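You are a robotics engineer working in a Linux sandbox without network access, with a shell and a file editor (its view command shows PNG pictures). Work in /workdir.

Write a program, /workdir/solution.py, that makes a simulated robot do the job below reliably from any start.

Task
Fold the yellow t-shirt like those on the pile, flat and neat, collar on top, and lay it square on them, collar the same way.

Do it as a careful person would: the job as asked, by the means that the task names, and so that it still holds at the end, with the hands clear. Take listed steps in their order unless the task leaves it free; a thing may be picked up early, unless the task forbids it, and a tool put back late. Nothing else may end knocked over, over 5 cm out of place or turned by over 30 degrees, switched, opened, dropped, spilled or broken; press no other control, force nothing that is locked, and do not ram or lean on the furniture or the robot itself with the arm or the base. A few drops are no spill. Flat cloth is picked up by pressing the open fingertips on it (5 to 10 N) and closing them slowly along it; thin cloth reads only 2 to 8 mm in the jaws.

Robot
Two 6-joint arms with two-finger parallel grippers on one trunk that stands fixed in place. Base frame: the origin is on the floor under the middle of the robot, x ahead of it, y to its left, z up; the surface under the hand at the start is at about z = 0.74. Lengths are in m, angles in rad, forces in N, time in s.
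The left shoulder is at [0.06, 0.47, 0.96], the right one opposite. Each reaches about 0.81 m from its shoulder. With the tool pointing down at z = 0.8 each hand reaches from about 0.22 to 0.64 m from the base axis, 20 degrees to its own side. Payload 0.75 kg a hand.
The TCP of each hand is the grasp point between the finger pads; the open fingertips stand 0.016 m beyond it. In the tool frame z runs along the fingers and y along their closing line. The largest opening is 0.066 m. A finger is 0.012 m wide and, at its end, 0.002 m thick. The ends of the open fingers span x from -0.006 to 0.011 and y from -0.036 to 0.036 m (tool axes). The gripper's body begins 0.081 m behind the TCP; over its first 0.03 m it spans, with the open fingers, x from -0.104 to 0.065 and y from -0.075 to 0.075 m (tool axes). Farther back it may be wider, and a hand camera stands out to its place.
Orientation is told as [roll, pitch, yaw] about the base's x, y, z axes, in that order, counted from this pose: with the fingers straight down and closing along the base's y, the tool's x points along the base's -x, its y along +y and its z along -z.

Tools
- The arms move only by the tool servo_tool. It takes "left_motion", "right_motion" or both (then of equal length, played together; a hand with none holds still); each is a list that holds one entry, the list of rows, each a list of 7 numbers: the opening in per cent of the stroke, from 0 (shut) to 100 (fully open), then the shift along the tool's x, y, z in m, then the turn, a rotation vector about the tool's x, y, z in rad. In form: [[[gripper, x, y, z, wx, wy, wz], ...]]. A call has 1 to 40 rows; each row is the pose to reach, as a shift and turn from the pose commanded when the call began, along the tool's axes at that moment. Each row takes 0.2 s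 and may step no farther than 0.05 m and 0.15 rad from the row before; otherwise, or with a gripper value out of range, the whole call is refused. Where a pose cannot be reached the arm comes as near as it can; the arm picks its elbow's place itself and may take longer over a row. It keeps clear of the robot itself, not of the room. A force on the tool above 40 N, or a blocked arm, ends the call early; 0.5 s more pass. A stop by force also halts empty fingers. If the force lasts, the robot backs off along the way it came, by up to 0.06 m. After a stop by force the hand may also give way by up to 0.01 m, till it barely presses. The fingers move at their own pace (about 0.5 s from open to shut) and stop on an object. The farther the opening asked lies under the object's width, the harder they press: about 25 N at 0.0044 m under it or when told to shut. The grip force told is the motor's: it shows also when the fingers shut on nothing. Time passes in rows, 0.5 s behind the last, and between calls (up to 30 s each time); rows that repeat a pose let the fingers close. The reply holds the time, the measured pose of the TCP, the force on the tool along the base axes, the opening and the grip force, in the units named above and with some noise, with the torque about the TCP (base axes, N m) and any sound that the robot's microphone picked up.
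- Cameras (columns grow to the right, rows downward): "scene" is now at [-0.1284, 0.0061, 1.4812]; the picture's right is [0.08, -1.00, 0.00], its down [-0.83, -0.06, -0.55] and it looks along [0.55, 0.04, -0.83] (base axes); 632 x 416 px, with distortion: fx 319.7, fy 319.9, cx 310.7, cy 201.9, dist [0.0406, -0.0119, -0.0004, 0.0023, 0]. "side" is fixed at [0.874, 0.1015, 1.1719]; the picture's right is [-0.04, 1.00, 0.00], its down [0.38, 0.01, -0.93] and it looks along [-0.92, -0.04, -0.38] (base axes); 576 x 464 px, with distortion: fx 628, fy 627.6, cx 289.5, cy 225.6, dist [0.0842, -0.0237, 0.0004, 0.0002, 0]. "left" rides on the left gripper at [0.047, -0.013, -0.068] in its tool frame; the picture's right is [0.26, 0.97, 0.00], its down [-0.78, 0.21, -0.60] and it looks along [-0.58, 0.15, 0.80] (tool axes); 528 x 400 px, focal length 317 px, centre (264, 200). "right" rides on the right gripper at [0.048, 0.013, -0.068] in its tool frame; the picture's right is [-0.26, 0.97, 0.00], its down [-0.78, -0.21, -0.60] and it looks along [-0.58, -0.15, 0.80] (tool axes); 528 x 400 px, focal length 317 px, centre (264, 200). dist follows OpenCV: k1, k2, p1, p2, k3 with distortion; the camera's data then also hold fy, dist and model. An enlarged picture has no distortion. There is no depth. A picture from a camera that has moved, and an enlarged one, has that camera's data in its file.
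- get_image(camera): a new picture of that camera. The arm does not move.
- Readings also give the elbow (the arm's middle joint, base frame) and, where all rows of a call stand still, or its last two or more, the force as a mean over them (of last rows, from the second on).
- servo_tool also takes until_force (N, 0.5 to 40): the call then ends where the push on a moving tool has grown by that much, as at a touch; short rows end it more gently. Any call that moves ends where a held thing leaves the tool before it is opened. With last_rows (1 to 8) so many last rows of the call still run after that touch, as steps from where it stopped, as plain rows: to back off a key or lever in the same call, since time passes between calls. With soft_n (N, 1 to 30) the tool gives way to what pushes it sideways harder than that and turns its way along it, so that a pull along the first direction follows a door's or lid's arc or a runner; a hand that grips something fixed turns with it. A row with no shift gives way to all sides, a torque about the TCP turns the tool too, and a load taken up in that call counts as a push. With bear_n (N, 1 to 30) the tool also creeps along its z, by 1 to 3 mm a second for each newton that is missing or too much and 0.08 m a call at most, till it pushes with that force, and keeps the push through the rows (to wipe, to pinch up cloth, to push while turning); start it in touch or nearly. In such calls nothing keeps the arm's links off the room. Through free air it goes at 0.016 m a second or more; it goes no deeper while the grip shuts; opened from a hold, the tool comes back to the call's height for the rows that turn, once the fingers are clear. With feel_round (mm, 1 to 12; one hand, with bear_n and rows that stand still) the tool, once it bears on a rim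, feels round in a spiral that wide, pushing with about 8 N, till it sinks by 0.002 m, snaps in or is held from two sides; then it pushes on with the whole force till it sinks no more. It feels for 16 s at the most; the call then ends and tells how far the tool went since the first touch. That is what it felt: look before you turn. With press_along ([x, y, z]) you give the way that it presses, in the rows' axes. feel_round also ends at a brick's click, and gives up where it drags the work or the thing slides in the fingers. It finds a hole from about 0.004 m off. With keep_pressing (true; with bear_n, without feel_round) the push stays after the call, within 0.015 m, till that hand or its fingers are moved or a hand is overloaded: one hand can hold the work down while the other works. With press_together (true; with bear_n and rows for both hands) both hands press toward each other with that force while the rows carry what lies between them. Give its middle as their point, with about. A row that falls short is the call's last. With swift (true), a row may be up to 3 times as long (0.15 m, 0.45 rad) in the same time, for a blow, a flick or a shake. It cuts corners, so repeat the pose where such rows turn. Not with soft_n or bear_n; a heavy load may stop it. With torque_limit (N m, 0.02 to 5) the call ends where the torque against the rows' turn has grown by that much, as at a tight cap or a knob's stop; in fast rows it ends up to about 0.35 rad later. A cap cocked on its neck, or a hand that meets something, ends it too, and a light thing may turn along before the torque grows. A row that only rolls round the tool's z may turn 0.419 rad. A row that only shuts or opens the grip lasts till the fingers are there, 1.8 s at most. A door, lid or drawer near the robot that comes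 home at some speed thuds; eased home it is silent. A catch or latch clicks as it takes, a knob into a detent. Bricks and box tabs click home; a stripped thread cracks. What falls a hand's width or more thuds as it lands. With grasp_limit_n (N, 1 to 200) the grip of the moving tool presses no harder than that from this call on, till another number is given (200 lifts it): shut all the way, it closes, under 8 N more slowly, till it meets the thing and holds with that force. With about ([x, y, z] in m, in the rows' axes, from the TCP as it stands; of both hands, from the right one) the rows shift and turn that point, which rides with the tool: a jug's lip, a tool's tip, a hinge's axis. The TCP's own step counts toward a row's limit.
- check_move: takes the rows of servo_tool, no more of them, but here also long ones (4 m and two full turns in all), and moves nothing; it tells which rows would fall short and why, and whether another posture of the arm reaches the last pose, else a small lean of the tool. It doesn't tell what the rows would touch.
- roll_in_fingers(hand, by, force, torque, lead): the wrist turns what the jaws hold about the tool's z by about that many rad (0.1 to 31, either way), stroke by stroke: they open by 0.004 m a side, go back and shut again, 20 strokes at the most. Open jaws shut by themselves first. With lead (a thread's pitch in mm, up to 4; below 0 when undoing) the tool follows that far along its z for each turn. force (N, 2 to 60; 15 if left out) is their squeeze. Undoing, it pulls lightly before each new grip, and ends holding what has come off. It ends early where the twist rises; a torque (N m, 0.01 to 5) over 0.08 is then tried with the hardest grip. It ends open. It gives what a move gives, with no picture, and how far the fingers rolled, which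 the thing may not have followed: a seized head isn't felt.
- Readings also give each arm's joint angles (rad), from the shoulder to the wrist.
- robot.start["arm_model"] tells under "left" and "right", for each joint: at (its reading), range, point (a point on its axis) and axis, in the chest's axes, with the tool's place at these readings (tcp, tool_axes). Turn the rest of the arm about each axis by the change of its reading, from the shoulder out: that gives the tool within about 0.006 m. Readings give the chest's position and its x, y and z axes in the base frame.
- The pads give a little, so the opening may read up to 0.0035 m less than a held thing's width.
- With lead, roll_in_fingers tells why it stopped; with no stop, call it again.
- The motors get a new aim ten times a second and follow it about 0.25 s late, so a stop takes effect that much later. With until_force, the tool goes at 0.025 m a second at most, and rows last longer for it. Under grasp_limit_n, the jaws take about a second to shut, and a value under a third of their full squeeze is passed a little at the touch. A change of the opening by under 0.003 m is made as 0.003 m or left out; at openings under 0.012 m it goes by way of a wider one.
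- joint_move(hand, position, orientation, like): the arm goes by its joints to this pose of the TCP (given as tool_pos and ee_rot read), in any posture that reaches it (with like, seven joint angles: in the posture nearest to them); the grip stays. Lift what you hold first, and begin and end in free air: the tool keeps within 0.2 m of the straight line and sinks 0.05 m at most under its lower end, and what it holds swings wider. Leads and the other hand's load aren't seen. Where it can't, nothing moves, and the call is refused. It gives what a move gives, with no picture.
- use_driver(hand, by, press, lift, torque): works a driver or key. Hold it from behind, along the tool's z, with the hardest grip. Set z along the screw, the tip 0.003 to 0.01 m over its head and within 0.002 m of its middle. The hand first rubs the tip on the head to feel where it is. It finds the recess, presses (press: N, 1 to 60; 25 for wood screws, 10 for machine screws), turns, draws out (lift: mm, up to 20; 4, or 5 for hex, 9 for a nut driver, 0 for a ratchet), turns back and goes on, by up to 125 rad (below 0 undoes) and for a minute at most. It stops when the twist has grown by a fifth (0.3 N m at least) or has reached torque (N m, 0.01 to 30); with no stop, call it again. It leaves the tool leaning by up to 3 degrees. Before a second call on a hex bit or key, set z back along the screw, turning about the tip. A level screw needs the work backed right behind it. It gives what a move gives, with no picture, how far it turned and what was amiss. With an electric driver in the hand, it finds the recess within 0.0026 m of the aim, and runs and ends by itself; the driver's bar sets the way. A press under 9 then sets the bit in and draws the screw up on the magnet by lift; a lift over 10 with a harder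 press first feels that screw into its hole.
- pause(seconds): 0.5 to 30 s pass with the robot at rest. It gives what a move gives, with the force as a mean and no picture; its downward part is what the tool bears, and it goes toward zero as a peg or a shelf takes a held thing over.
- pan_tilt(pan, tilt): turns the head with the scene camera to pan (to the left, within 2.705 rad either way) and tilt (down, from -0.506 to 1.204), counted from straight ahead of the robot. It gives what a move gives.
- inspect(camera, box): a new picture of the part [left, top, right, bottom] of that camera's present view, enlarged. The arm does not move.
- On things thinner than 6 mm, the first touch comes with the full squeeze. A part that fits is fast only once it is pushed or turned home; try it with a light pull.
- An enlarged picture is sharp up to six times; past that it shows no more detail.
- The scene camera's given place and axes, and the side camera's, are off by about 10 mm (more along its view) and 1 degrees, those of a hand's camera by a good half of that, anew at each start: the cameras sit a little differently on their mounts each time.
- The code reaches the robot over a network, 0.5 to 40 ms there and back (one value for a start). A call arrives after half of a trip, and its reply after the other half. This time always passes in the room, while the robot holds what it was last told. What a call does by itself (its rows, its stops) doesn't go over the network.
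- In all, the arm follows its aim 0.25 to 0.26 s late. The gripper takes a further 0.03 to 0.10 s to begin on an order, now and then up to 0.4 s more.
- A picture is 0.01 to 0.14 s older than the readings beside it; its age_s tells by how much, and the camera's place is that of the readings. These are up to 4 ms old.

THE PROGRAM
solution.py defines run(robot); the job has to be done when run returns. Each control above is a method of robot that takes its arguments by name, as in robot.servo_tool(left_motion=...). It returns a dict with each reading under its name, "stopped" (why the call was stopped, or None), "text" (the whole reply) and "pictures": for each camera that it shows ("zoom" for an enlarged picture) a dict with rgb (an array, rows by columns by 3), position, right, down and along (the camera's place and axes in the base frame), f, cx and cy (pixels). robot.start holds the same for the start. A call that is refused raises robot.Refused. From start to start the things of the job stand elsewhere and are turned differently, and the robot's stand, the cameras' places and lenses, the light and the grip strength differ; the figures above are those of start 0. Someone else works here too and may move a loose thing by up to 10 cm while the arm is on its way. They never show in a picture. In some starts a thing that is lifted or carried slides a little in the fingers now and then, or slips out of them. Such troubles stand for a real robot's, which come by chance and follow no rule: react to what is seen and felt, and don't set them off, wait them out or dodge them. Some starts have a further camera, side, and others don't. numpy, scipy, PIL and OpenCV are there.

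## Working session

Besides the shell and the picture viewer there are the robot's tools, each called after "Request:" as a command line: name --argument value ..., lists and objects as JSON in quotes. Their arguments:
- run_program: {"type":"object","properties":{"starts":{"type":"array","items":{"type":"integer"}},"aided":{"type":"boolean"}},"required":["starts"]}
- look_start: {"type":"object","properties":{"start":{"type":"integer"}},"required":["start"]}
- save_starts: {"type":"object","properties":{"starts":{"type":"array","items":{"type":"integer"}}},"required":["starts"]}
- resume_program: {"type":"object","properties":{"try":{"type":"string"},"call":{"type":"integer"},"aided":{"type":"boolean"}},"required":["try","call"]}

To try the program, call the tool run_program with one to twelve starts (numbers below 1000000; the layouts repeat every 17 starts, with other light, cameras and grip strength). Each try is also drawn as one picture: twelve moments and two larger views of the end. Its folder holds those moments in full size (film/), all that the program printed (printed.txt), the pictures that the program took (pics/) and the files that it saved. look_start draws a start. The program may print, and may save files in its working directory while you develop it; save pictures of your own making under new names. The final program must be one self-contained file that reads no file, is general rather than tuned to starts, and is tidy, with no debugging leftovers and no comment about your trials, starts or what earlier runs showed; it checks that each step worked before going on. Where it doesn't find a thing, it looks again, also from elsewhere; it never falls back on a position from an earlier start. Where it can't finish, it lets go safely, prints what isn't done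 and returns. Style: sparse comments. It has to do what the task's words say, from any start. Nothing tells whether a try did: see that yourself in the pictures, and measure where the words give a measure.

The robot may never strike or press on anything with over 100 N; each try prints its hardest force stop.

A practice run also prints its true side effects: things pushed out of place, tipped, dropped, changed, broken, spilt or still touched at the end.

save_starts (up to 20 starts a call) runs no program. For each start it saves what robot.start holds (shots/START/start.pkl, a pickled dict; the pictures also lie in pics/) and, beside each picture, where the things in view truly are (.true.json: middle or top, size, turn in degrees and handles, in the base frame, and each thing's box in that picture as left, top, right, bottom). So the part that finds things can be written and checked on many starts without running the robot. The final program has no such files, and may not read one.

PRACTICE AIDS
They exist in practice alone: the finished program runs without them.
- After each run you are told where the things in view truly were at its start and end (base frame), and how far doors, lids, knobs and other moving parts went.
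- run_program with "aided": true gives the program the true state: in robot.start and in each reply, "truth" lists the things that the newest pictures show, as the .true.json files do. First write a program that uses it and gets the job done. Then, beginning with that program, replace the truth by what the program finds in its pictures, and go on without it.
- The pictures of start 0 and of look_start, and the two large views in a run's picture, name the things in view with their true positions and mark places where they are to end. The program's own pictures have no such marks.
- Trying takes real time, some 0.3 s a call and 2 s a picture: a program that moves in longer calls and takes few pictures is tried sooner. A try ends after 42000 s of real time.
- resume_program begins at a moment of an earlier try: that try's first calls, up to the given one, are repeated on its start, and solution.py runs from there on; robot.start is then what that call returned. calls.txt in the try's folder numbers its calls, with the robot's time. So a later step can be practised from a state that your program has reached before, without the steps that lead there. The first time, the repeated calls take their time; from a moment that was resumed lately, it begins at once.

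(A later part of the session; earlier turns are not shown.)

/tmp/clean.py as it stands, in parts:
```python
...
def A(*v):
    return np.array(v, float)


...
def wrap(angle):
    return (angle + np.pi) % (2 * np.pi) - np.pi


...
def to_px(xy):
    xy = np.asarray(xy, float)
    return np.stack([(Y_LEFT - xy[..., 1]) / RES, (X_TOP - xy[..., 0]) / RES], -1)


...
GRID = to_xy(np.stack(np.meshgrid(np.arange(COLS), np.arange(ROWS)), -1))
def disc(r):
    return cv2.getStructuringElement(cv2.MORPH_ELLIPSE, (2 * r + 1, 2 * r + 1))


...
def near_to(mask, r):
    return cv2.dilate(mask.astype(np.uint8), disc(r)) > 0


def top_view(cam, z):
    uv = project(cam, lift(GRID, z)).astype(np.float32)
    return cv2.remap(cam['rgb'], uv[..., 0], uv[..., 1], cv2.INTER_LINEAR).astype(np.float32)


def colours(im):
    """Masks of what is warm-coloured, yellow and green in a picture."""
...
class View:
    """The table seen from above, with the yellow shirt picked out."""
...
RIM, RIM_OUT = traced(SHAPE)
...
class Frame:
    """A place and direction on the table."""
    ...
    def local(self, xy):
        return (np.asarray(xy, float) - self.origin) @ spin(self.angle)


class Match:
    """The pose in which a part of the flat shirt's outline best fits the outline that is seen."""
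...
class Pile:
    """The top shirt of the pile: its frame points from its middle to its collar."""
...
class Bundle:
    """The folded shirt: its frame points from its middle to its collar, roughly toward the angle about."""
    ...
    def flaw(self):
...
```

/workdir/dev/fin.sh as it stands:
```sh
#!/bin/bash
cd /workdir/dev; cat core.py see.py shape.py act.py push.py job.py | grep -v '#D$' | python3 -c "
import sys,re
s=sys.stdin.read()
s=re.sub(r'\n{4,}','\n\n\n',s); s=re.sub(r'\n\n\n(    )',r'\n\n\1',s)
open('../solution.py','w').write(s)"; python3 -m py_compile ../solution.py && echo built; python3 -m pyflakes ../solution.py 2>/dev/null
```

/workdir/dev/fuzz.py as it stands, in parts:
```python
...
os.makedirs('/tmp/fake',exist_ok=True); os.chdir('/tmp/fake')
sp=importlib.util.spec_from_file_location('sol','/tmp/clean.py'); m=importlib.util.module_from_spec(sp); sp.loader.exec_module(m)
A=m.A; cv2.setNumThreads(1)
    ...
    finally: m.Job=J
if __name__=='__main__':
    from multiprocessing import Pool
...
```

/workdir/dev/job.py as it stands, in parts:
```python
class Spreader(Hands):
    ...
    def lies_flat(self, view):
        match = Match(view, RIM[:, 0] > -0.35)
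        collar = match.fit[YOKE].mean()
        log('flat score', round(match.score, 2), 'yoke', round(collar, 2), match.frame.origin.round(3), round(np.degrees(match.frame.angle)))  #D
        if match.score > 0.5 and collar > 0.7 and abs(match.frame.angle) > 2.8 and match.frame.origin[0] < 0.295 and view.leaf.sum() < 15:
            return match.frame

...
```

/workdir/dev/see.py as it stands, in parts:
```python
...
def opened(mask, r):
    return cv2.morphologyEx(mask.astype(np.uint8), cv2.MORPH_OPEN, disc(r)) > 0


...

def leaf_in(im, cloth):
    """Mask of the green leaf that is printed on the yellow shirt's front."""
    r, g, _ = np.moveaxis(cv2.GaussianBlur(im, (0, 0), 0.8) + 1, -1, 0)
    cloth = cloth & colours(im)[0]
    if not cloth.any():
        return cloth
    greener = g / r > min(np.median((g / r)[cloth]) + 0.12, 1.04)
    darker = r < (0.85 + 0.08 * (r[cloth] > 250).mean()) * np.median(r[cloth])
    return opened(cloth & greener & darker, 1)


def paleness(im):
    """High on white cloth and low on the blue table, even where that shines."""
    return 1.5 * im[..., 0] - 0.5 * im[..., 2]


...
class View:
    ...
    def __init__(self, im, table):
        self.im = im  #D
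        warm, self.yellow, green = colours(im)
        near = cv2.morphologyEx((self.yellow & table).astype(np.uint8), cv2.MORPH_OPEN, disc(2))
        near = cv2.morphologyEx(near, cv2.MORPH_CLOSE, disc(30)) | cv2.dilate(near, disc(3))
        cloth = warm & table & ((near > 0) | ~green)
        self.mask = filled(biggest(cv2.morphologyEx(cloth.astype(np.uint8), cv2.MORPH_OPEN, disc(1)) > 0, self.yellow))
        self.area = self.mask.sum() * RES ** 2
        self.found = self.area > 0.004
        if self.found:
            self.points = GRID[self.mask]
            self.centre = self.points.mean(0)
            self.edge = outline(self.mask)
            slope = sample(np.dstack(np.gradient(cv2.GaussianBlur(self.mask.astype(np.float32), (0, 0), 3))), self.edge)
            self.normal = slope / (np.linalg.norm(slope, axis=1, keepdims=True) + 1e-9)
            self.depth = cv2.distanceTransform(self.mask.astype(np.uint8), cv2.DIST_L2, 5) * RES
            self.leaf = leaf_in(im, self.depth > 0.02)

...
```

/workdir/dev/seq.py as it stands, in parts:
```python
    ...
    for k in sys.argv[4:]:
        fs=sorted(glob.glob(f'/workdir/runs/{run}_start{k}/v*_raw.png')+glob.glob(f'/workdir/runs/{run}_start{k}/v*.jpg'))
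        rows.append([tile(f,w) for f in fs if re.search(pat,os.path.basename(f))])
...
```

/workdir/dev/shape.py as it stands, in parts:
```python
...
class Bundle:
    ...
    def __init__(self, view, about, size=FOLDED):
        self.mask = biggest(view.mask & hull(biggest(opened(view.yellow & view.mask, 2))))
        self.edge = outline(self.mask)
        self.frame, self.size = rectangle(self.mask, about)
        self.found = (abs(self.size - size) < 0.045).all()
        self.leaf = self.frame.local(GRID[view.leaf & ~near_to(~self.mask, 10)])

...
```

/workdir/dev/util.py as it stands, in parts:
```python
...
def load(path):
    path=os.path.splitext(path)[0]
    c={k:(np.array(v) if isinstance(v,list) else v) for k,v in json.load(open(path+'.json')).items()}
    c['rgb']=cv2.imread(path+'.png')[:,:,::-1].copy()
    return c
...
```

```bash
cd /workdir/dev; cat util.py | head -30; ls ../shots | head -80 | tr '\n' ' '; cat > endm.py <<'E'
"""endm.py RUN: end state of unaided tries, measured against the true end pose of the pile (from runs/RUN_truth.txt)."""
import sys,glob,json,re,importlib.util,cv2,numpy as np
sp=importlib.util.spec_from_file_location('sol','/tmp/clean.py'); m=importlib.util.module_from_spec(sp); sp.loader.exec_module(m)
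run=sys.argv[1]
HOME={}
for f in glob.glob('/workdir/shots/*/pics/*.true.json'):
    for t in json.load(open(f))['things']:
        if 'white' in t['name']: HOME[int(f.split('/')[3])%17]=(t['centre'][:2],t['yaw'])
END={int(l.split()[0]):list(map(float,l.split()[1:])) for l in open(f'/workdir/runs/{run}_truth.txt') if l.strip()}
def cam(f):
    c=json.load(open(f[:-4]+'.json')); c={k:np.array(v) if isinstance(v,list) else v for k,v in c.items()}; c['rgb']=cv2.imread(f)[:,:,::-1]; return c
T=(m.GRID[...,0]>0.205)&(m.GRID[...,0]<0.85); tiles=[]
for k,(x,y,a) in END.items():
    d=f'/workdir/runs/{run}_start{k}'; Z=sorted(glob.glob(d+'/pics/*_zoom.png'),key=lambda f:int(f.split('/')[-1].split('_')[0]))
    im=m.top_view(cam(Z[14]),m.PILE_TOP-0.007); p=m.Pile(im,T&(im.sum(2)>0))
    if not p.found or k%17 not in HOME: print(k,'no reference',p.found); continue
    true=m.Frame(HOME[k%17][0],np.radians(HOME[k%17][1]+90)); white=m.Frame((x,y),np.radians(a+90))
    da=m.wrap(p.frame.angle-true.angle)
    seen=m.Frame(p.frame.origin+white.origin-true.origin,white.angle)
    im=m.top_view(cam(Z[-1]),m.PILE_TOP+0.017); b=m.Bundle(m.View(im,T),seen.angle)
    e=np.percentile(seen.local(b.edge),(0,100),axis=0)-m.A(-m.FOLDED,m.FOLDED)/2
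    print(k,'size',b.size.round(3),'mid',(1000*seen.local(b.frame.origin)).round(),'turn',round(np.degrees(m.wrap(b.frame.angle-seen.angle))),'edges',(1000*e).round().tolist(),'| pile moved',round(1000*np.linalg.norm(white.origin-true.origin)),'mm',round(np.degrees(m.wrap(white.angle-true.angle))),'deg; cam',round(np.degrees(da),1),b.flaw())
    c=m.to_px(seen.origin); w=320; r=85
    o=cv2.resize(cv2.getRectSubPix(im[:,:,::-1].astype(np.uint8),(2*r,2*r),tuple(c)),(w,w),interpolation=cv2.INTER_CUBIC)
    cv2.polylines(o,[np.round((m.to_px(seen(m.BOX*m.FOLDED))-c+r)*w/2/r).astype(np.int32)],True,(0,0,255),1); cv2.putText(o,str(k),(2,14),0,.5,(255,255,255),1); tiles.append(o)
tiles+=[np.zeros_like(tiles[0])]*(-len(tiles)%4)
cv2.imwrite('s.png',np.vstack([np.hstack(tiles[i:i+4]) for i in range(0,len(tiles),4)]))
E
cat > ../runs/031_truth.txt <<'E'
204 0.505 -0.397 -98
205 0.393 -0.453 -61
207 0.467 -0.324 -81
208 0.411 -0.412 -78
209 0.386 -0.502 -105
210 0.395 -0.385 -112
211 0.382 -0.472 -113
212 0.5 -0.367 -78
215 0.47 -0.383 -110
217 0.497 -0.368 -109
219 0.445 -0.38 -97
220 0.463 -0.29 -97
E
echo; python3 endm.py 031; cat /tmp/fuzz.txt | cut -c1-200
```

```text
import json,numpy as np,cv2,glob,sys,os
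sys.path.insert(0,'/workdir/dev')
from core import *
def load(path):
    path=os.path.splitext(path)[0]
    c={k:(np.array(v) if isinstance(v,list) else v) for k,v in json.load(open(path+'.json')).items()}
    c['rgb']=cv2.imread(path+'.png')[:,:,::-1].copy()
    return c
def top(c,x=(0.15,1.05),y=(-0.85,0.85),res=0.002,z=0.74,grid=0.1):
    X,Y=np.meshgrid(np.arange(x[1],x[0],-res),np.arange(y[1],y[0],-res),indexing='ij')
    uv=project(c,np.stack([X,Y,X*0+z],-1)).astype(np.float32)
    im=cv2.remap(c['rgb'],uv[...,0],uv[...,1],cv2.INTER_LINEAR)[:,:,::-1].copy()
    if grid:
        for gx in np.arange(-1,1.2,grid):
            r=int(round((x[1]-gx)/res)); cv2.putText(im,'%.2f'%gx,(0,r),0,.35,(255,255,255))
            for gy in np.arange(-1,1.2,grid):
                q=int(round((y[1]-gy)/res)); cv2.drawMarker(im,(q,r),(255,255,255),0,5)
                cv2.putText(im,'%.1f'%gy,(q,10),0,.35,(255,255,255))
    return im
def sheet(ims,cols,out,w=None):
    if w: ims=[cv2.resize(i,(w,int(i.shape[0]*w/i.shape[1])),interpolation=cv2.INTER_AREA) for i in ims]
    H=max(i.shape[0] for i in ims);W=max(i.shape[1] for i in ims)
    S=np.zeros((H*((len(ims)+cols-1)//cols),W*cols,3),np.uint8)
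    for k,i in enumerate(ims): S[k//cols*H:k//cols*H+i.shape[0],k%cols*W:k%cols*W+i.shape[1]]=i
    cv2.imwrite(out,S)
0 1 10 1000 1001 1002 1003 1004 1005 1006 1007 1008 1009 1010 1011 1012 1013 1014 1015 1016 1017 1018 1019 1020 1021 1022 1023 1024 1025 1026 1027 1028 1029 1030 1031 1032 1033 1034 1035 1036 1037 1038 1039 1040 1041 1042 1043 1044 1045 1046 1047 1048 1049 1050 1051 1052 1053 1054 1055 1056 1057 1058 1059 11 12 13 14 15 16 2 3 4 5 6 7 8 9 
204 size [0.228 0.2  ] mid [-6.  1.] turn 0 edges [[-6.0, -4.0], [-7.0, 6.0]] | pile moved 2 mm 5 deg; cam -0.2 None
205 size [0.215 0.196] mid [-3. -5.] turn 1 edges [[4.0, -7.0], [-9.0, -0.0]] | pile moved 17 mm -1 deg; cam 2.6 None
207 size [0.227 0.217] mid [-3.  5.] turn -3 edges [[-3.0, -9.0], [2.0, 19.0]] | pile moved 9 mm -6 deg; cam -1.3 the folded shirt is not the size of the others
208 size [0.216 0.196] mid [2. 3.] turn 4 edges [[7.0, -2.0], [-0.0, 7.0]] | pile moved 14 mm -3 deg; cam 0.4 None
209 size [0.228 0.196] mid [-10.   8.] turn -2 edges [[-9.0, 5.0], [-10.0, 10.0]] | pile moved 9 mm 0 deg; cam 1.8 None
210 size [0.21 0.19] mid [0. 3.] turn -1 edges [[10.0, -0.0], [-10.0, 1.0]] | pile moved 4 mm 2 deg; cam 1.0 None
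211 size [0.223 0.185] mid [-8. -5.] turn -6 edges [[-4.0, -5.0], [-10.0, -2.0]] | pile moved 11 mm 0 deg; cam -0.5 None
212 size [0.212 0.197] mid [0. 0.] turn 4 edges [[8.0, -4.0], [-9.0, 6.0]] | pile moved 12 mm -5 deg; cam 0.7 None
215 size [0.232 0.193] mid [ 1. -0.] turn -3 edges [[-4.0, -0.0], [10.0, 1.0]] | pile moved 9 mm 9 deg; cam -0.8 None
217 size [0.239 0.203] mid [-4. -3.] turn -3 edges [[-9.0, -9.0], [3.0, 5.0]] | pile moved 14 mm 4 deg; cam 0.6 None
219 size [0.233 0.198] mid [ 7. -7.] turn -4 edges [[6.0, -10.0], [14.0, -1.0]] | pile moved 12 mm 2 deg; cam -0.2 None
220 size [0.225 0.197] mid [-8. -5.] turn -7 edges [[-5.0, -18.0], [-7.0, 2.0]] | pile moved 8 mm 4 deg; cam 1.2 None
Not done: the shirt is not folded on the pile in its place; the pile would not slide up to the shirt
Not done: the shirt is not folded on the pile in its place; the shoulders were not caught
Not done: the shirt is not folded on the pile in its place; the pile would not slide up to the shirt
Not done: the shirt is not folded on the pile in its place; the shirt would not lie flat
Not done: the shirt is not folded on the pile in its place; a move was stopped
Not done: the shirt is not folded on the pile in its place; the cloth slipped
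Not done: the shirt is not folded on the pile in its place; the shirt would not lie flat
Not done: the shirt is not folded on the pile in its place; the pile would not slide up to the shirt
Not done: the shirt is not folded on the pile in its place; the cloth slipped
Not done: the shirt is not folded on the pile in its place; the shirt would not lie flat
Not done: the shirt is not folded on the pile in its place; the pile would not slide up to the shirt
Not done: the shirt is not folded on the pile in its place; the shirt would not lie flat
Not done: the shirt is not folded on the pile in its place; the pile would not slide up to the shirt
Not done: the shirt is not folded on the pile in its place; the pile would not slide up to the shirt
Not done: the shirt is not folded on the pile in its place; the pile would not slide up to the shirt
Not done: the shirt is not folded on the pile in its place; a move was stopped
```

View /workdir/dev/s.png

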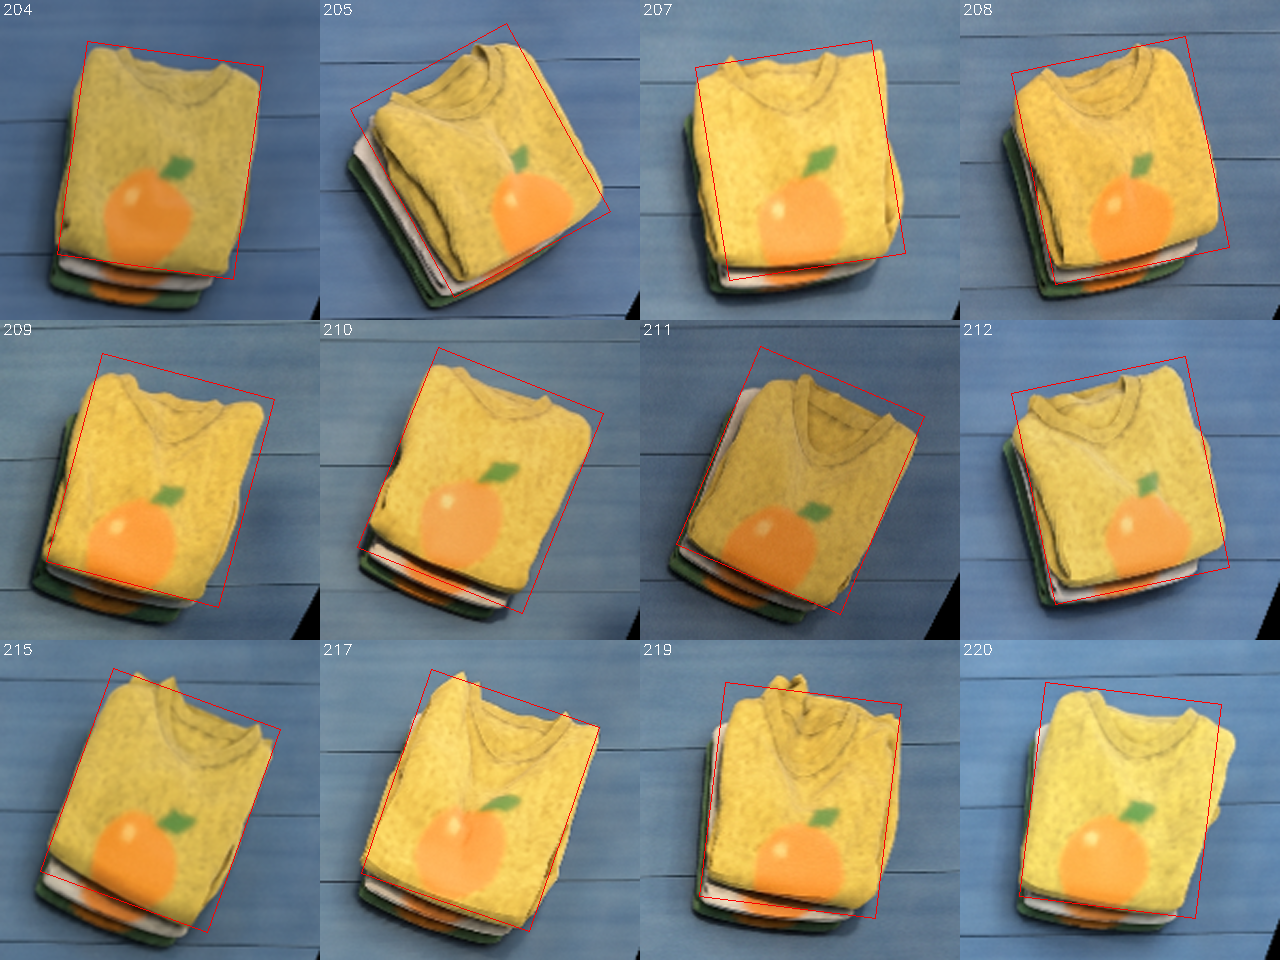

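```bash
cd /workdir/dev; cat > seq.py <<'E'
"""seq.py RUN start from to [cols w]: the zoom pictures of an unaided try as top views, with the scores."""
import sys,glob,json,importlib.util,cv2,numpy as np
sp=importlib.util.spec_from_file_location('sol','/tmp/clean.py'); m=importlib.util.module_from_spec(sp); sp.loader.exec_module(m)
def cam(f):
    c=json.load(open(f[:-4]+'.json')); c={k:np.array(v) if isinstance(v,list) else v for k,v in c.items()}; c['rgb']=cv2.imread(f)[:,:,::-1]; return c
def zooms(run,k): return sorted(glob.glob(f'/workdir/runs/{run}_start{k}/pics/*_zoom.png'),key=lambda f:int(f.split('/')[-1].split('_')[0]))
T=(m.GRID[...,0]>0.185)&(m.GRID[...,0]<0.9)
if __name__=='__main__':
    run,k,a,b=sys.argv[1],sys.argv[2],int(sys.argv[3]),int(sys.argv[4]); cols,w=(int(sys.argv[5]),int(sys.argv[6])) if len(sys.argv)>5 else (6,215)
    Z=zooms(run,k); print(len(Z)); tiles=[]
    for i,f in list(enumerate(Z))[a:b]:
        im=m.top_view(cam(f),m.TABLE+0.006); c=m.to_px((0.48,0.06)); r=180
        o=cv2.resize(cv2.getRectSubPix(im[:,:,::-1].astype(np.uint8),(2*r,2*r),tuple(c)),(w,w),interpolation=cv2.INTER_AREA)
        cv2.putText(o,'%d %s'%(i,f.split('/')[-1][:3]),(2,14),0,.5,(255,255,255),1); tiles.append(o)
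    tiles+=[np.zeros_like(tiles[0])]*(-len(tiles)%cols)
    cv2.imwrite('s.png',np.vstack([np.hstack(tiles[i:i+cols]) for i in range(0,len(tiles),cols)]))
E
python3 seq.py 031 209 15 57 7 190; cat > dock.py <<'E'
from seq import *
for k in sys.argv[2:]:
    out=[]
    for f in zooms(sys.argv[1],k)[-14:]:
        im=m.top_view(cam(f),m.PILE_TOP+0.017); v=m.View(im,T)
        if v.found and v.leaf.sum()>5 and v.area>0.025:
            b=m.Bundle(v,0.0); out.append('(%.2f,%.2f) %.3fx%.3f'%(*b.frame.origin,*b.size))
    print(k,' | '.join(out))
E
python3 dock.py 031 207 220 217
```

```text
136
207 (0.51,-0.01) 0.267x0.185 | (0.59,-0.01) 0.215x0.188 | (0.59,-0.01) 0.214x0.188 | (0.37,0.01) 0.225x0.208 | (0.37,0.01) 0.227x0.207 | (0.42,-0.19) 0.222x0.217 | (0.48,-0.35) 0.227x0.219
220 (0.49,0.02) 0.267x0.180 | (0.57,0.00) 0.218x0.186 | (0.57,0.00) 0.217x0.187 | (0.34,0.01) 0.221x0.194 | (0.34,0.01) 0.221x0.195 | (0.43,-0.25) 0.222x0.202 | (0.44,-0.39) 0.227x0.199 | (0.45,-0.30) 0.225x0.197
217 (0.48,-0.01) 0.262x0.180 | (0.56,-0.01) 0.220x0.190 | (0.56,-0.01) 0.220x0.190 | (0.33,-0.02) 0.230x0.202 | (0.33,-0.02) 0.230x0.202 | (0.40,-0.26) 0.232x0.210 | (0.45,-0.57) 0.238x0.215 | (0.48,-0.39) 0.239x0.203
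```

View /workdir/dev/s.png

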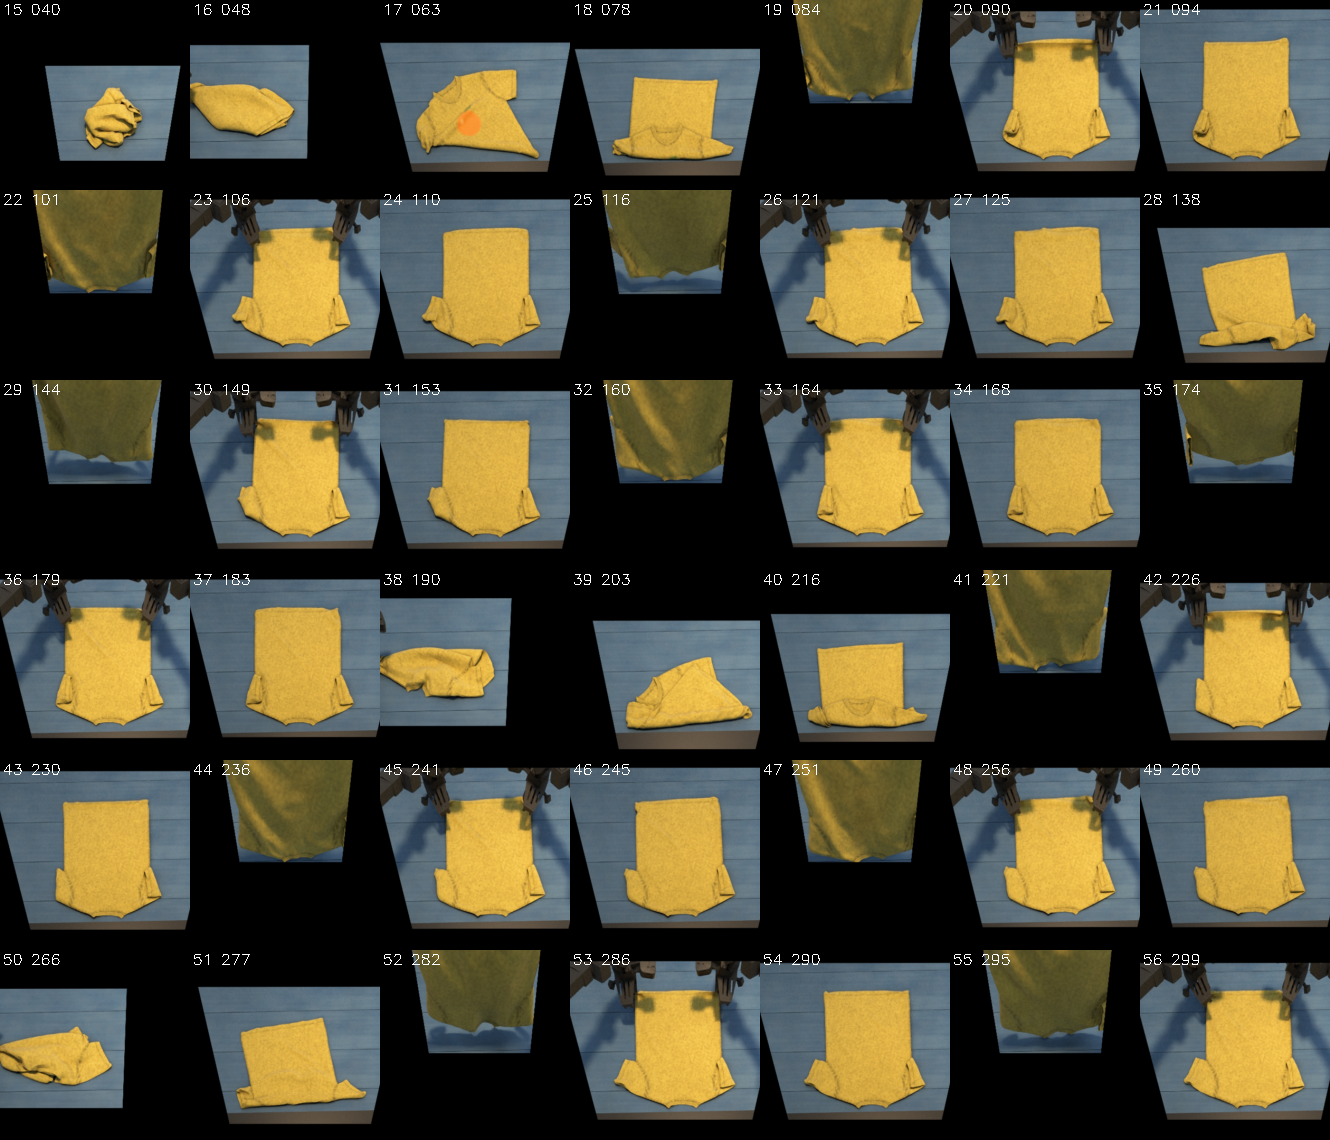

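```bash
cd /workdir/dev; cat > t1.py <<'E'
from seq import *
Z=zooms('031',209)
for i in (20,23,26,30,33,36,42,45,48,53,56):
    im=m.top_view(cam(Z[i]),m.TABLE+0.006); v=m.View(im,T); M=m.Match(v,m.RIM[:,0]>-0.35)
    r,g,b=np.moveaxis(cv2.GaussianBlur(im,(0,0),0.8)+1,-1,0); c=(v.depth>0.02)
    L=v.leaf
    print(i,'score %.2f yoke %.2f'%(M.score,M.fit[m.YOKE].mean()),M.frame.origin.round(3),round(M.frame.angle,2),'leaf',L.sum(),'median g/r %.2f'%np.median((g/r)[c]),'r',np.median(r[c]).round(),'leaf g/r',np.percentile((g/r)[L],(5,50,95)).round(2) if L.any() else '', M.frame.local(m.GRID[L]).mean(0).round(2) if L.any() else '')
for i in range(len(Z)-8,len(Z)):
    im=m.top_view(cam(Z[i]),m.TABLE+0.03); v=m.View(im,T)
    if not v.found: continue
    r,g,b=np.moveaxis(cv2.GaussianBlur(im,(0,0),0.8)+1,-1,0); c=(v.depth>0.02); L=v.leaf
    print(i,'leaf',L.sum(),'median g/r %.2f'%np.median((g/r)[c]),'r',np.median(r[c]).round(),'leaf g/r',np.percentile((g/r)[L],(5,50,95)).round(2) if L.any() else '')
E
python3 t1.py
```

```text
20 score 0.68 yoke 0.99 [0.249 0.017] -3.14 leaf 167 median g/r 0.80 r 232.0 leaf g/r [0.92 0.93 0.94] [-0.38  0.07]
23 score 0.82 yoke 0.99 [0.258 0.013] -3.12 leaf 252 median g/r 0.80 r 232.0 leaf g/r [0.92 0.94 0.96] [-0.41  0.07]
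26 score 0.81 yoke 0.98 [ 0.261 -0.003] -3.09 leaf 230 median g/r 0.80 r 233.0 leaf g/r [0.92 0.94 0.95] [-0.4  0.1]
30 score 0.72 yoke 1.00 [0.259 0.015] -3.14 leaf 293 median g/r 0.80 r 232.0 leaf g/r [0.92 0.93 0.94] [-0.38  0.08]
33 score 0.67 yoke 0.99 [0.262 0.004] -3.12 leaf 231 median g/r 0.80 r 233.0 leaf g/r [0.92 0.93 0.94] [-0.39  0.1 ]
36 score 0.67 yoke 0.99 [0.262 0.007] -3.13 leaf 158 median g/r 0.80 r 233.0 leaf g/r [0.92 0.94 0.95] [-0.4   0.08]
42 score 0.71 yoke 0.99 [0.251 0.009] -3.12 leaf 259 median g/r 0.80 r 232.0 leaf g/r [0.92 0.93 0.95] [-0.38  0.09]
45 score 0.73 yoke 0.98 [ 0.255 -0.003] -3.1 leaf 219 median g/r 0.80 r 233.0 leaf g/r [0.93 0.94 0.95] [-0.41  0.09]
48 score 0.72 yoke 0.97 [ 0.263 -0.005] -3.09 leaf 209 median g/r 0.80 r 233.0 leaf g/r [0.92 0.93 0.96] [-0.4   0.08]
53 score 0.82 yoke 0.96 [ 0.251 -0.003] -3.09 leaf 371 median g/r 0.80 r 232.0 leaf g/r [0.92 0.93 0.95] [-0.38  0.03]
56 score 0.81 yoke 0.97 [0.251 0.001] -3.11 leaf 123 median g/r 0.80 r 231.0 leaf g/r [0.92 0.93 0.95] [-0.4  0.1]
128 leaf 0 median g/r 0.76 r 240.0 leaf g/r 
129 leaf 70 median g/r 0.61 r 245.0 leaf g/r [0.77 0.8  0.81]
130 leaf 127 median g/r 0.80 r 236.0 leaf g/r [0.94 1.1  1.24]
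131 leaf 0 median g/r 0.61 r 252.0 leaf g/r 
132 leaf 153 median g/r 0.81 r 241.0 leaf g/r [0.95 1.13 1.31]
133 leaf 152 median g/r 0.81 r 241.0 leaf g/r [0.95 1.14 1.31]
134 leaf 140 median g/r 0.81 r 243.0 leaf g/r [0.94 1.11 1.27]
135 leaf 133 median g/r 0.81 r 238.0 leaf g/r [0.95 1.11 1.24]
```

```bash
cd /workdir/dev; cat > lf5.py <<'E'
"""Level (g/r over the cloth's median, and absolute) that the greenest 25 px reach: face-down lays, bundles, hanging views."""
from seq import *
from multiprocessing import Pool
cv2.setNumThreads(1)
def level(im,cloth,n=20):
    r,g,b=np.moveaxis(cv2.GaussianBlur(im,(0,0),0.8)+1,-1,0); cloth=cloth&m.colours(im)[0]
    if cloth.sum()<200: return 0,0,0
    q=g/r; med=np.median(q[cloth]); dark=r<(0.85+0.08*(r[cloth]>250).mean())*np.median(r[cloth])
    e=cv2.morphologyEx(np.where(cloth&dark,q,0).astype(np.float32),cv2.MORPH_OPEN,m.disc(1)); return np.sort(e.ravel())[-n],med,np.median(r[cloth])
def one(d):
    fs=sorted(glob.glob(d+'/v*_raw.png')); i=next((n for n,f in enumerate(fs) if 'fold_sides' in f),None); b=[f for f in fs if 'bundle' in f]; out=[]
    if i is not None and b:
        for kind,f in (('down',fs[i-1]),('bundle',b[0]),('bundle',b[-1])):
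            im=cv2.imread(f)[:,:,::-1].astype(np.float32); v=m.View(im,np.ones(im.shape[:2],bool)); out.append((kind,d[14:],*level(im,v.depth>0.02)))
    for f in sorted(glob.glob(d+'/hanging*.png')):
        im=cv2.imread(f)[:,:,::-1].astype(np.float32); out.append(('hang',d[14:]+f[-6:-4],*level(im,~m.near_to(~m.colours(im)[0],5),25)))
    return out
R=sum(Pool(2).map(one,sorted(glob.glob('/workdir/runs/02[2-9]_start*')+glob.glob('/workdir/runs/030_start*'))),[])
for kind in ('down','bundle','hang'):
    X=sorted([r for r in R if r[0]==kind],key=lambda r:r[2]-r[3]); print(kind,len(X))
    show=X[-10:] if kind=='down' else X[:12] if kind=='bundle' else [x for x in X if x[2]-x[3]>0.06]
    for x in show: print('   ',x[1],'level %.2f median %.2f over %.2f r %d'%(x[2],x[3],x[2]-x[3],x[4]))
E
time python3 lf5.py
```

```text
down 48
    026_start106 level 0.85 median 0.79 over 0.06 r 208
    024_start77 level 0.87 median 0.81 over 0.06 r 213
    030_start149 level 0.89 median 0.83 over 0.06 r 236
    026_start108 level 0.86 median 0.80 over 0.06 r 210
    028_start117 level 0.87 median 0.80 over 0.06 r 200
    024_start78 level 0.91 median 0.84 over 0.06 r 225
    024_start70 level 0.87 median 0.80 over 0.07 r 237
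    028_start124 level 0.88 median 0.78 over 0.09 r 209
    026_start102 level 0.89 median 0.79 over 0.10 r 223
    028_start131 level 0.88 median 0.78 over 0.10 r 230
bundle 96
    028_start119 level 1.02 median 0.88 over 0.14 r 254
    030_start147 level 1.07 median 0.91 over 0.15 r 255
    028_start119 level 1.01 median 0.85 over 0.16 r 254
    024_start65 level 1.17 median 1.00 over 0.17 r 255
    024_start78 level 1.04 median 0.84 over 0.20 r 227
    030_start147 level 1.18 median 0.96 over 0.22 r 255
    024_start81 level 1.18 median 0.95 over 0.24 r 255
    030_start150 level 1.18 median 0.94 over 0.24 r 255
    024_start81 level 1.16 median 0.91 over 0.25 r 255
    024_start74 level 1.21 median 0.95 over 0.26 r 255
    024_start65 level 1.26 median 1.00 over 0.26 r 255
    030_start144 level 1.11 median 0.85 over 0.26 r 254
hang 67
    024_start8103 level 0.94 median 0.87 over 0.07 r 143
    030_start14206 level 0.92 median 0.85 over 0.07 r 105
    030_start14235 level 0.97 median 0.88 over 0.09 r 93
    028_start11903 level 0.89 median 0.81 over 0.09 r 165
    028_start13235 level 1.31 median 0.87 over 0.44 r 104
    028_start12033 level 1.32 median 0.82 over 0.50 r 131
    028_start11934 level 1.28 median 0.78 over 0.51 r 196
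    030_start13711 level 1.34 median 0.82 over 0.51 r 127
    030_start14432 level 1.35 median 0.83 over 0.52 r 151
    028_start13213 level 1.38 median 0.86 over 0.53 r 114
    028_start13137 level 1.41 median 0.88 over 0.53 r 103
    028_start13336 level 1.43 median 0.90 over 0.53 r 102
    028_start11832 level 1.37 median 0.82 over 0.54 r 135
    028_start13243 level 1.42 median 0.85 over 0.57 r 124
real	0m12.101s
user	0m16.524s
sys	0m1.413s
```

```bash
cd /workdir/dev; python3 - <<'E'
s=open('see.py').read()
old=s[s.index("def leaf_in"):s.index("def paleness")]
new='''def leaf_in(im, cloth):
    """Mask of the green leaf beside the orange that is printed on the yellow shirt's front."""
    r, g, _ = np.moveaxis(cv2.GaussianBlur(im, (0, 0), 0.8) + 1, -1, 0)
    cloth = cloth & colours(im)[0]
    if not cloth.any():
        return cloth
    hue = g / r
    plain = np.percentile(hue[cloth], 60)
    orange = opened(cloth & (hue < plain - 0.09), 4)
    darker = r < (0.85 + 0.08 * (r[cloth] > 250).mean()) * np.median(r[cloth])
    return opened(cloth & darker & (hue > min(plain + 0.12, 1.04)) & near_to(orange, 20), 1)


'''
open('see.py','w').write(s.replace(old,new))
E
./fin.sh; cp ../solution.py /tmp/new.py; cat > lf6.py <<'E'
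from seq import *
from multiprocessing import Pool
cv2.setNumThreads(1)
sp=importlib.util.spec_from_file_location('new','/tmp/new.py'); n=importlib.util.module_from_spec(sp); sp.loader.exec_module(n)
def both(im,cloth): return [int(m.leaf_in(im,cloth).sum())]+[int(n.leaf_in(np.clip(im*k,0,255),cloth).sum()) for k in (1,1.2,0.6)]
def one(d):
    fs=sorted(glob.glob(d+'/v*_raw.png')); i=next((n for n,f in enumerate(fs) if 'fold_sides' in f),None); b=[f for f in fs if 'bundle' in f]; out=[]
    if i is not None and b:
        for kind,f in [('down',fs[i-1])]+[('bundle',f) for f in b]+[('spread',f) for f in fs if 'spread' in f]:
            im=cv2.imread(f)[:,:,::-1].astype(np.float32); v=m.View(im,np.ones(im.shape[:2],bool)); out.append((kind,f[14:],both(im,v.depth>0.02)))
    for f in sorted(glob.glob(d+'/hanging*.png')):
        im=cv2.imread(f)[:,:,::-1].astype(np.float32); out.append(('hang',f[14:],both(im,~m.near_to(~m.colours(im)[0],5))))
    return out
R=sum(Pool(2).map(one,sorted(glob.glob('/workdir/runs/02[2-9]_start*')+glob.glob('/workdir/runs/030_start*'))),[])
for kind in ('down','bundle','hang','spread'):
    X=[r for r in R if r[0]==kind]; print(kind,len(X))
    for x in X:
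        c=x[2]
        if {'down':max(c)>0,'bundle':min(c[1:])<25,'hang':max(c)>0,'spread':(c[0]>60)!=(c[1]>60) or (c[0]>15)!=(c[1]>15)}[kind]: print('   ',x[1],c)
Z=zooms('031',209)
for i in (17,20,23,26,30,33,36,42,45,48,53,56,130,132,135):
    im=m.top_view(cam(Z[i]),m.TABLE+0.006); print(i,both(im,m.View(im,T).depth>0.02))
E
time python3 lf6.py
```

```text
built
down 48
bundle 315
    024_start65/v16_bundle_raw.png [102, 0, 0, 0]
    024_start65/v19_bundle_raw.png [105, 0, 0, 0]
    024_start65/v22_bundle_raw.png [34, 0, 0, 0]
    024_start65/v24_bundle_raw.png [36, 0, 0, 0]
    024_start65/v26_bundle_raw.png [65, 0, 0, 0]
    024_start68/v23_bundle_raw.png [44, 42, 19, 42]
    024_start71/v17_bundle_raw.png [120, 118, 0, 117]
    024_start71/v24_bundle_raw.png [93, 93, 0, 93]
    024_start71/v26_bundle_raw.png [93, 93, 0, 93]
    024_start71/v28_bundle_raw.png [93, 89, 0, 89]
    024_start71/v30_bundle_raw.png [91, 85, 0, 85]
    024_start71/v32_bundle_raw.png [93, 86, 0, 86]
    024_start71/v34_bundle_raw.png [94, 84, 0, 84]
    024_start74/v17_bundle_raw.png [85, 85, 0, 85]
    024_start74/v21_bundle_raw.png [85, 85, 0, 85]
    024_start74/v24_bundle_raw.png [95, 95, 0, 95]
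    024_start74/v26_bundle_raw.png [94, 94, 0, 94]
    024_start74/v28_bundle_raw.png [99, 99, 0, 99]
    024_start74/v30_bundle_raw.png [100, 100, 0, 100]
    024_start76/v17_bundle_raw.png [97, 95, 0, 95]
    024_start76/v21_bundle_raw.png [100, 97, 0, 97]
    024_start76/v24_bundle_raw.png [103, 97, 0, 97]
    024_start76/v26_bundle_raw.png [103, 97, 0, 97]
    024_start76/v28_bundle_raw.png [113, 107, 0, 107]
    024_start76/v30_bundle_raw.png [117, 113, 0, 113]
    024_start78/v23_bundle_raw.png [11, 8, 0, 8]
    024_start81/v16_bundle_raw.png [70, 67, 0, 67]
    024_start81/v21_bundle_raw.png [48, 48, 0, 48]
    024_start81/v24_bundle_raw.png [71, 71, 0, 71]
    024_start81/v26_bundle_raw.png [72, 72, 0, 72]
    024_start81/v28_bundle_raw.png [98, 98, 0, 98]
    024_start81/v30_bundle_raw.png [95, 95, 0, 95]
    024_start81/v32_bundle_raw.png [79, 79, 0, 79]
    024_start81/v34_bundle_raw.png [77, 77, 0, 77]
    026_start100/v27_bundle_raw.png [131, 126, 0, 125]
    026_start100/v29_bundle_raw.png [138, 127, 0, 127]
    026_start100/v31_bundle_raw.png [133, 124, 0, 124]
    028_start119/v14_bundle_raw.png [36, 33, 0, 33]
    028_start119/v18_bundle_raw.png [36, 35, 0, 35]
    028_start119/v21_bundle_raw.png [30, 28, 0, 27]
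    028_start119/v50_bundle_raw.png [45, 41, 0, 41]
    028_start119/v54_bundle_raw.png [51, 47, 14, 45]
    028_start119/v63_bundle_raw.png [44, 36, 0, 36]
    028_start119/v65_bundle_raw.png [37, 32, 0, 32]
    030_start144/v61_bundle_raw.png [116, 110, 0, 110]
    030_start147/v15_bundle_raw.png [80, 80, 0, 80]
    030_start147/v19_bundle_raw.png [80, 80, 0, 80]
    030_start147/v22_bundle_raw.png [85, 85, 0, 85]
    030_start147/v25_bundle_raw.png [88, 88, 0, 88]
    030_start147/v27_bundle_raw.png [87, 87, 0, 87]
    030_start147/v29_bundle_raw.png [101, 101, 0, 101]
    030_start147/v31_bundle_raw.png [95, 95, 0, 95]
    030_start147/v33_bundle_raw.png [73, 73, 0, 73]
    030_start147/v35_bundle_raw.png [96, 96, 0, 96]
    030_start147/v37_bundle_raw.png [87, 87, 0, 87]
    030_start147/v39_bundle_raw.png [69, 0, 0, 0]
    030_start147/v41_bundle_raw.png [60, 0, 0, 0]
    030_start147/v43_bundle_raw.png [64, 0, 0, 0]
    030_start147/v48_bundle_raw.png [50, 50, 0, 50]
    030_start147/v50_bundle_raw.png [44, 44, 0, 44]
    030_start147/v51_bundle_raw.png [35, 34, 0, 34]
    030_start150/v14_bundle_raw.png [76, 76, 0, 76]
    030_start150/v17_bundle_raw.png [74, 74, 0, 74]
    030_start150/v20_bundle_raw.png [83, 83, 0, 83]
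    030_start150/v23_bundle_raw.png [95, 95, 0, 95]
    030_start150/v25_bundle_raw.png [95, 95, 0, 95]
    030_start150/v27_bundle_raw.png [102, 102, 0, 102]
    030_start150/v29_bundle_raw.png [110, 110, 0, 110]
hang 67
    028_start118/hanging32.png [160, 160, 160, 160]
    028_start119/hanging34.png [317, 169, 164, 169]
    028_start120/hanging33.png [136, 135, 135, 135]
    028_start131/hanging37.png [132, 132, 132, 132]
    028_start132/hanging13.png [136, 133, 133, 133]
    028_start132/hanging35.png [109, 103, 103, 103]
    028_start132/hanging43.png [156, 156, 156, 156]
    028_start133/hanging36.png [129, 126, 126, 126]
    030_start137/hanging11.png [146, 141, 141, 141]
    030_start142/hanging35.png [19, 14, 14, 14]
    030_start144/hanging32.png [140, 140, 140, 140]
spread 431
    026_start107/v04_spread_raw.png [35, 0, 0, 0]
    028_start117/v13_spread_raw.png [20, 0, 0, 0]
    028_start119/v31_spread_raw.png [120, 8, 44, 8]
    028_start120/v05_spread_raw.png [68, 0, 0, 0]
    028_start132/v08_spread_raw.png [117, 0, 0, 0]
    028_start132/v10_spread_raw.png [117, 0, 0, 0]
    030_start138/v05_spread_raw.png [118, 0, 0, 0]
    030_start138/v08_spread_raw.png [112, 0, 0, 0]
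    030_start142/v04_spread_raw.png [116, 0, 22, 0]
    030_start152/v03_spread_raw.png [96, 0, 0, 0]
17 [10, 10, 0, 10]
20 [167, 0, 0, 0]
23 [252, 0, 0, 0]
26 [230, 0, 0, 0]
30 [293, 0, 0, 0]
33 [231, 0, 0, 0]
36 [158, 0, 0, 0]
42 [259, 0, 0, 0]
45 [219, 0, 0, 0]
48 [209, 0, 0, 0]
53 [371, 0, 0, 0]
56 [123, 0, 0, 0]
130 [132, 132, 101, 132]
132 [157, 157, 111, 157]
135 [146, 145, 102, 145]
real	1m44.566s
user	2m28.654s
sys	0m12.370s
```

```bash
cd /workdir/dev; python3 - <<'E'
s=open('see.py').read()
old=s[s.index("def leaf_in"):s.index("def paleness")]
new='''def leaf_in(im, cloth, margin=0.2):
    """Mask of the green leaf that is printed on the yellow shirt's front; with a smaller margin, shadows may pass for it."""
    r, g, _ = np.moveaxis(cv2.GaussianBlur(im, (0, 0), 0.8) + 1, -1, 0)
    cloth = cloth & colours(im)[0]
    if not cloth.any():
        return cloth
    greener = g / r > min(np.median((g / r)[cloth]), 0.92) + margin
    darker = r < (0.85 + 0.08 * (r[cloth] > 250).mean()) * np.median(r[cloth])
    return opened(cloth & greener & darker, 1)


'''
s=s.replace(old,new).replace("        self.im = im  #D\n","        self.im = im\n")
open('see.py','w').write(s)
s=open('shape.py').read()
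s=s.replace("GRID[view.leaf & ~near_to(~self.mask, 10)]","GRID[leaf_in(view.im, ~near_to(~self.mask, 10), 0.12)]")
open('shape.py','w').write(s)
s=open('job.py').read()
s=s.replace('''        if match.score > 0.5 and collar > 0.7 and abs(match.frame.angle) > 2.8 and match.frame.origin[0] < 0.295 and view.leaf.sum() < 15:
''','''        on_chest = np.linalg.norm(GRID[view.leaf] - match.frame(A(-0.12, 0)), axis=1) < 0.07
        if match.score > 0.5 and collar > 0.7 and abs(match.frame.angle) > 2.8 and match.frame.origin[0] < 0.295 and on_chest.sum() < 15:
''')
open('job.py','w').write(s)
E
./fin.sh; cp ../solution.py /tmp/new.py; cat > lf6.py <<'E'
from seq import *
from multiprocessing import Pool
cv2.setNumThreads(1)
sp=importlib.util.spec_from_file_location('new','/tmp/new.py'); n=importlib.util.module_from_spec(sp); sp.loader.exec_module(n)
ALL=np.ones((m.ROWS,m.COLS),bool)
def both(im,cloth): return [int(m.leaf_in(im,cloth).sum())]+[int(n.leaf_in(np.clip(im*k,0,255),cloth).sum()) for k in (1,1.2)]
def one(d):
    fs=sorted(glob.glob(d+'/v*_raw.png')); i=next((n for n,f in enumerate(fs) if 'fold_sides' in f),None); b=[f for f in fs if 'bundle' in f]; out=[]
    if i is not None and b:
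        for kind,f in [('down',fs[i-1])]+[('bundle',f) for f in b[:3]]+[('spread',f) for f in fs if 'spread' in f]:
            im=cv2.imread(f)[:,:,::-1].astype(np.float32); v=m.View(im,ALL)
            if kind=='bundle': c=[len(m.Bundle(v,0).leaf),len(n.Bundle(n.View(im,ALL),0).leaf)]
            else: c=both(im,v.depth>0.02)
            w=''
            if kind=='spread' and c[1]>40:
                M=m.Match(v,m.RIM[:,0]>-0.35)
                if M.score>0.6: w=M.frame.local(m.GRID[v.leaf]).mean(0).round(3)
            out.append((kind,f[14:],c,w))
    for f in sorted(glob.glob(d+'/hanging*.png')):
        im=cv2.imread(f)[:,:,::-1].astype(np.float32); out.append(('hang',f[14:],both(im,~m.near_to(~m.colours(im)[0],5)),''))
    return out
R=sum(Pool(2).map(one,sorted(glob.glob('/workdir/runs/02[2-9]_start*')+glob.glob('/workdir/runs/030_start*'))),[])
for kind in ('down','bundle','hang','spread'):
    X=[r for r in R if r[0]==kind]; print(kind,len(X))
    for x in X:
        c=x[2]
        if {'down':max(c)>0,'bundle':min(c[1:])<40,'hang':max(c)>0,'spread':(c[0]>60)!=(c[1]>60) or len(x[3])}[kind]: print('   ',*x[1:])
Z=zooms('031',209)
for i in (17,20,23,26,30,33,36,42,45,48,53,56,130,132,135):
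    im=m.top_view(cam(Z[i]),m.TABLE+0.006); print(i,both(im,m.View(im,T).depth>0.02),end='; ')
E
time python3 lf6.py
```

```text
built
down 48
bundle 134
    024_start65/v22_bundle_raw.png [34, 34] 
    024_start78/v23_bundle_raw.png [11, 11] 
    028_start119/v14_bundle_raw.png [36, 36] 
    028_start119/v18_bundle_raw.png [36, 36] 
    028_start119/v21_bundle_raw.png [30, 30] 
hang 67
    028_start118/hanging32.png [160, 123, 123] 
    028_start119/hanging34.png [317, 135, 131] 
    028_start120/hanging33.png [136, 106, 109] 
    028_start131/hanging37.png [132, 106, 106] 
    028_start132/hanging13.png [136, 103, 103] 
    028_start132/hanging35.png [109, 80, 80] 
    028_start132/hanging43.png [156, 123, 123] 
    028_start133/hanging36.png [129, 101, 101] 
    030_start137/hanging11.png [146, 112, 112] 
    030_start142/hanging35.png [19, 5, 5] 
    030_start144/hanging32.png [140, 114, 116] 
spread 431
    024_start62/v03_spread_raw.png [117, 83, 54] [-0.124 -0.021]
    024_start69/v03_spread_raw.png [117, 88, 71] [-0.133 -0.012]
    024_start71/v03_spread_raw.png [97, 71, 47] [-0.124 -0.025]
    024_start73/v03_spread_raw.png [131, 103, 100] [-0.125 -0.022]
    024_start74/v03_spread_raw.png [79, 55, 57] [-0.128 -0.018]
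    024_start76/v03_spread_raw.png [94, 63, 43] [-0.122 -0.023]
    024_start77/v03_spread_raw.png [134, 102, 98] [-0.126 -0.018]
    024_start78/v03_spread_raw.png [132, 99, 95] [-0.127 -0.018]
    024_start81/v02_spread_raw.png [89, 56, 56] 
    026_start101/v03_spread_raw.png [112, 81, 56] [-0.132 -0.017]
    026_start107/v03_spread_raw.png [83, 60, 42] [-0.122 -0.022]
    026_start108/v03_spread_raw.png [105, 83, 83] [-0.132 -0.023]
    026_start110/v03_spread_raw.png [106, 75, 75] [-0.123 -0.021]
    026_start111/v03_spread_raw.png [106, 81, 71] [-0.126 -0.021]
    028_start117/v16_spread_raw.png [67, 47, 47] 
    028_start117/v18_spread_raw.png [80, 57, 57] 
    028_start119/v02_spread_raw.png [76, 45, 24] 
    028_start120/v05_spread_raw.png [68, 51, 51] [-0.104 -0.022]
    028_start122/v20_spread_raw.png [129, 97, 97] [-0.128 -0.022]
    028_start129/v03_spread_raw.png [124, 91, 78] [-0.131 -0.015]
    028_start131/v03_spread_raw.png [98, 70, 49] [-0.125 -0.023]
    030_start137/v09_spread_raw.png [73, 52, 32] 
    030_start138/v08_spread_raw.png [112, 83, 57] [-0.118 -0.017]
    030_start142/v36_spread_raw.png [104, 74, 50] [-0.123 -0.026]
    030_start142/v37_spread_raw.png [124, 92, 80] [-0.123 -0.026]
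    030_start146/v03_spread_raw.png [62, 37, 37] 
    030_start147/v03_spread_raw.png [69, 43, 43] [-0.123 -0.023]
    030_start148/v03_spread_raw.png [129, 98, 98] [-0.126 -0.019]
17 [10, 0, 0]; 20 [167, 0, 0]; 23 [252, 0, 0]; 26 [230, 0, 0]; 30 [293, 0, 0]; 33 [231, 0, 0]; 36 [158, 0, 0]; 42 [259, 0, 0]; 45 [219, 0, 0]; 48 [209, 0, 0]; 53 [371, 0, 0]; 56 [123, 0, 0]; 130 [132, 97, 76]; 132 [157, 121, 91]; 135 [146, 104, 76]; 
real	1m11.633s
user	1m49.454s
sys	0m6.614s
```

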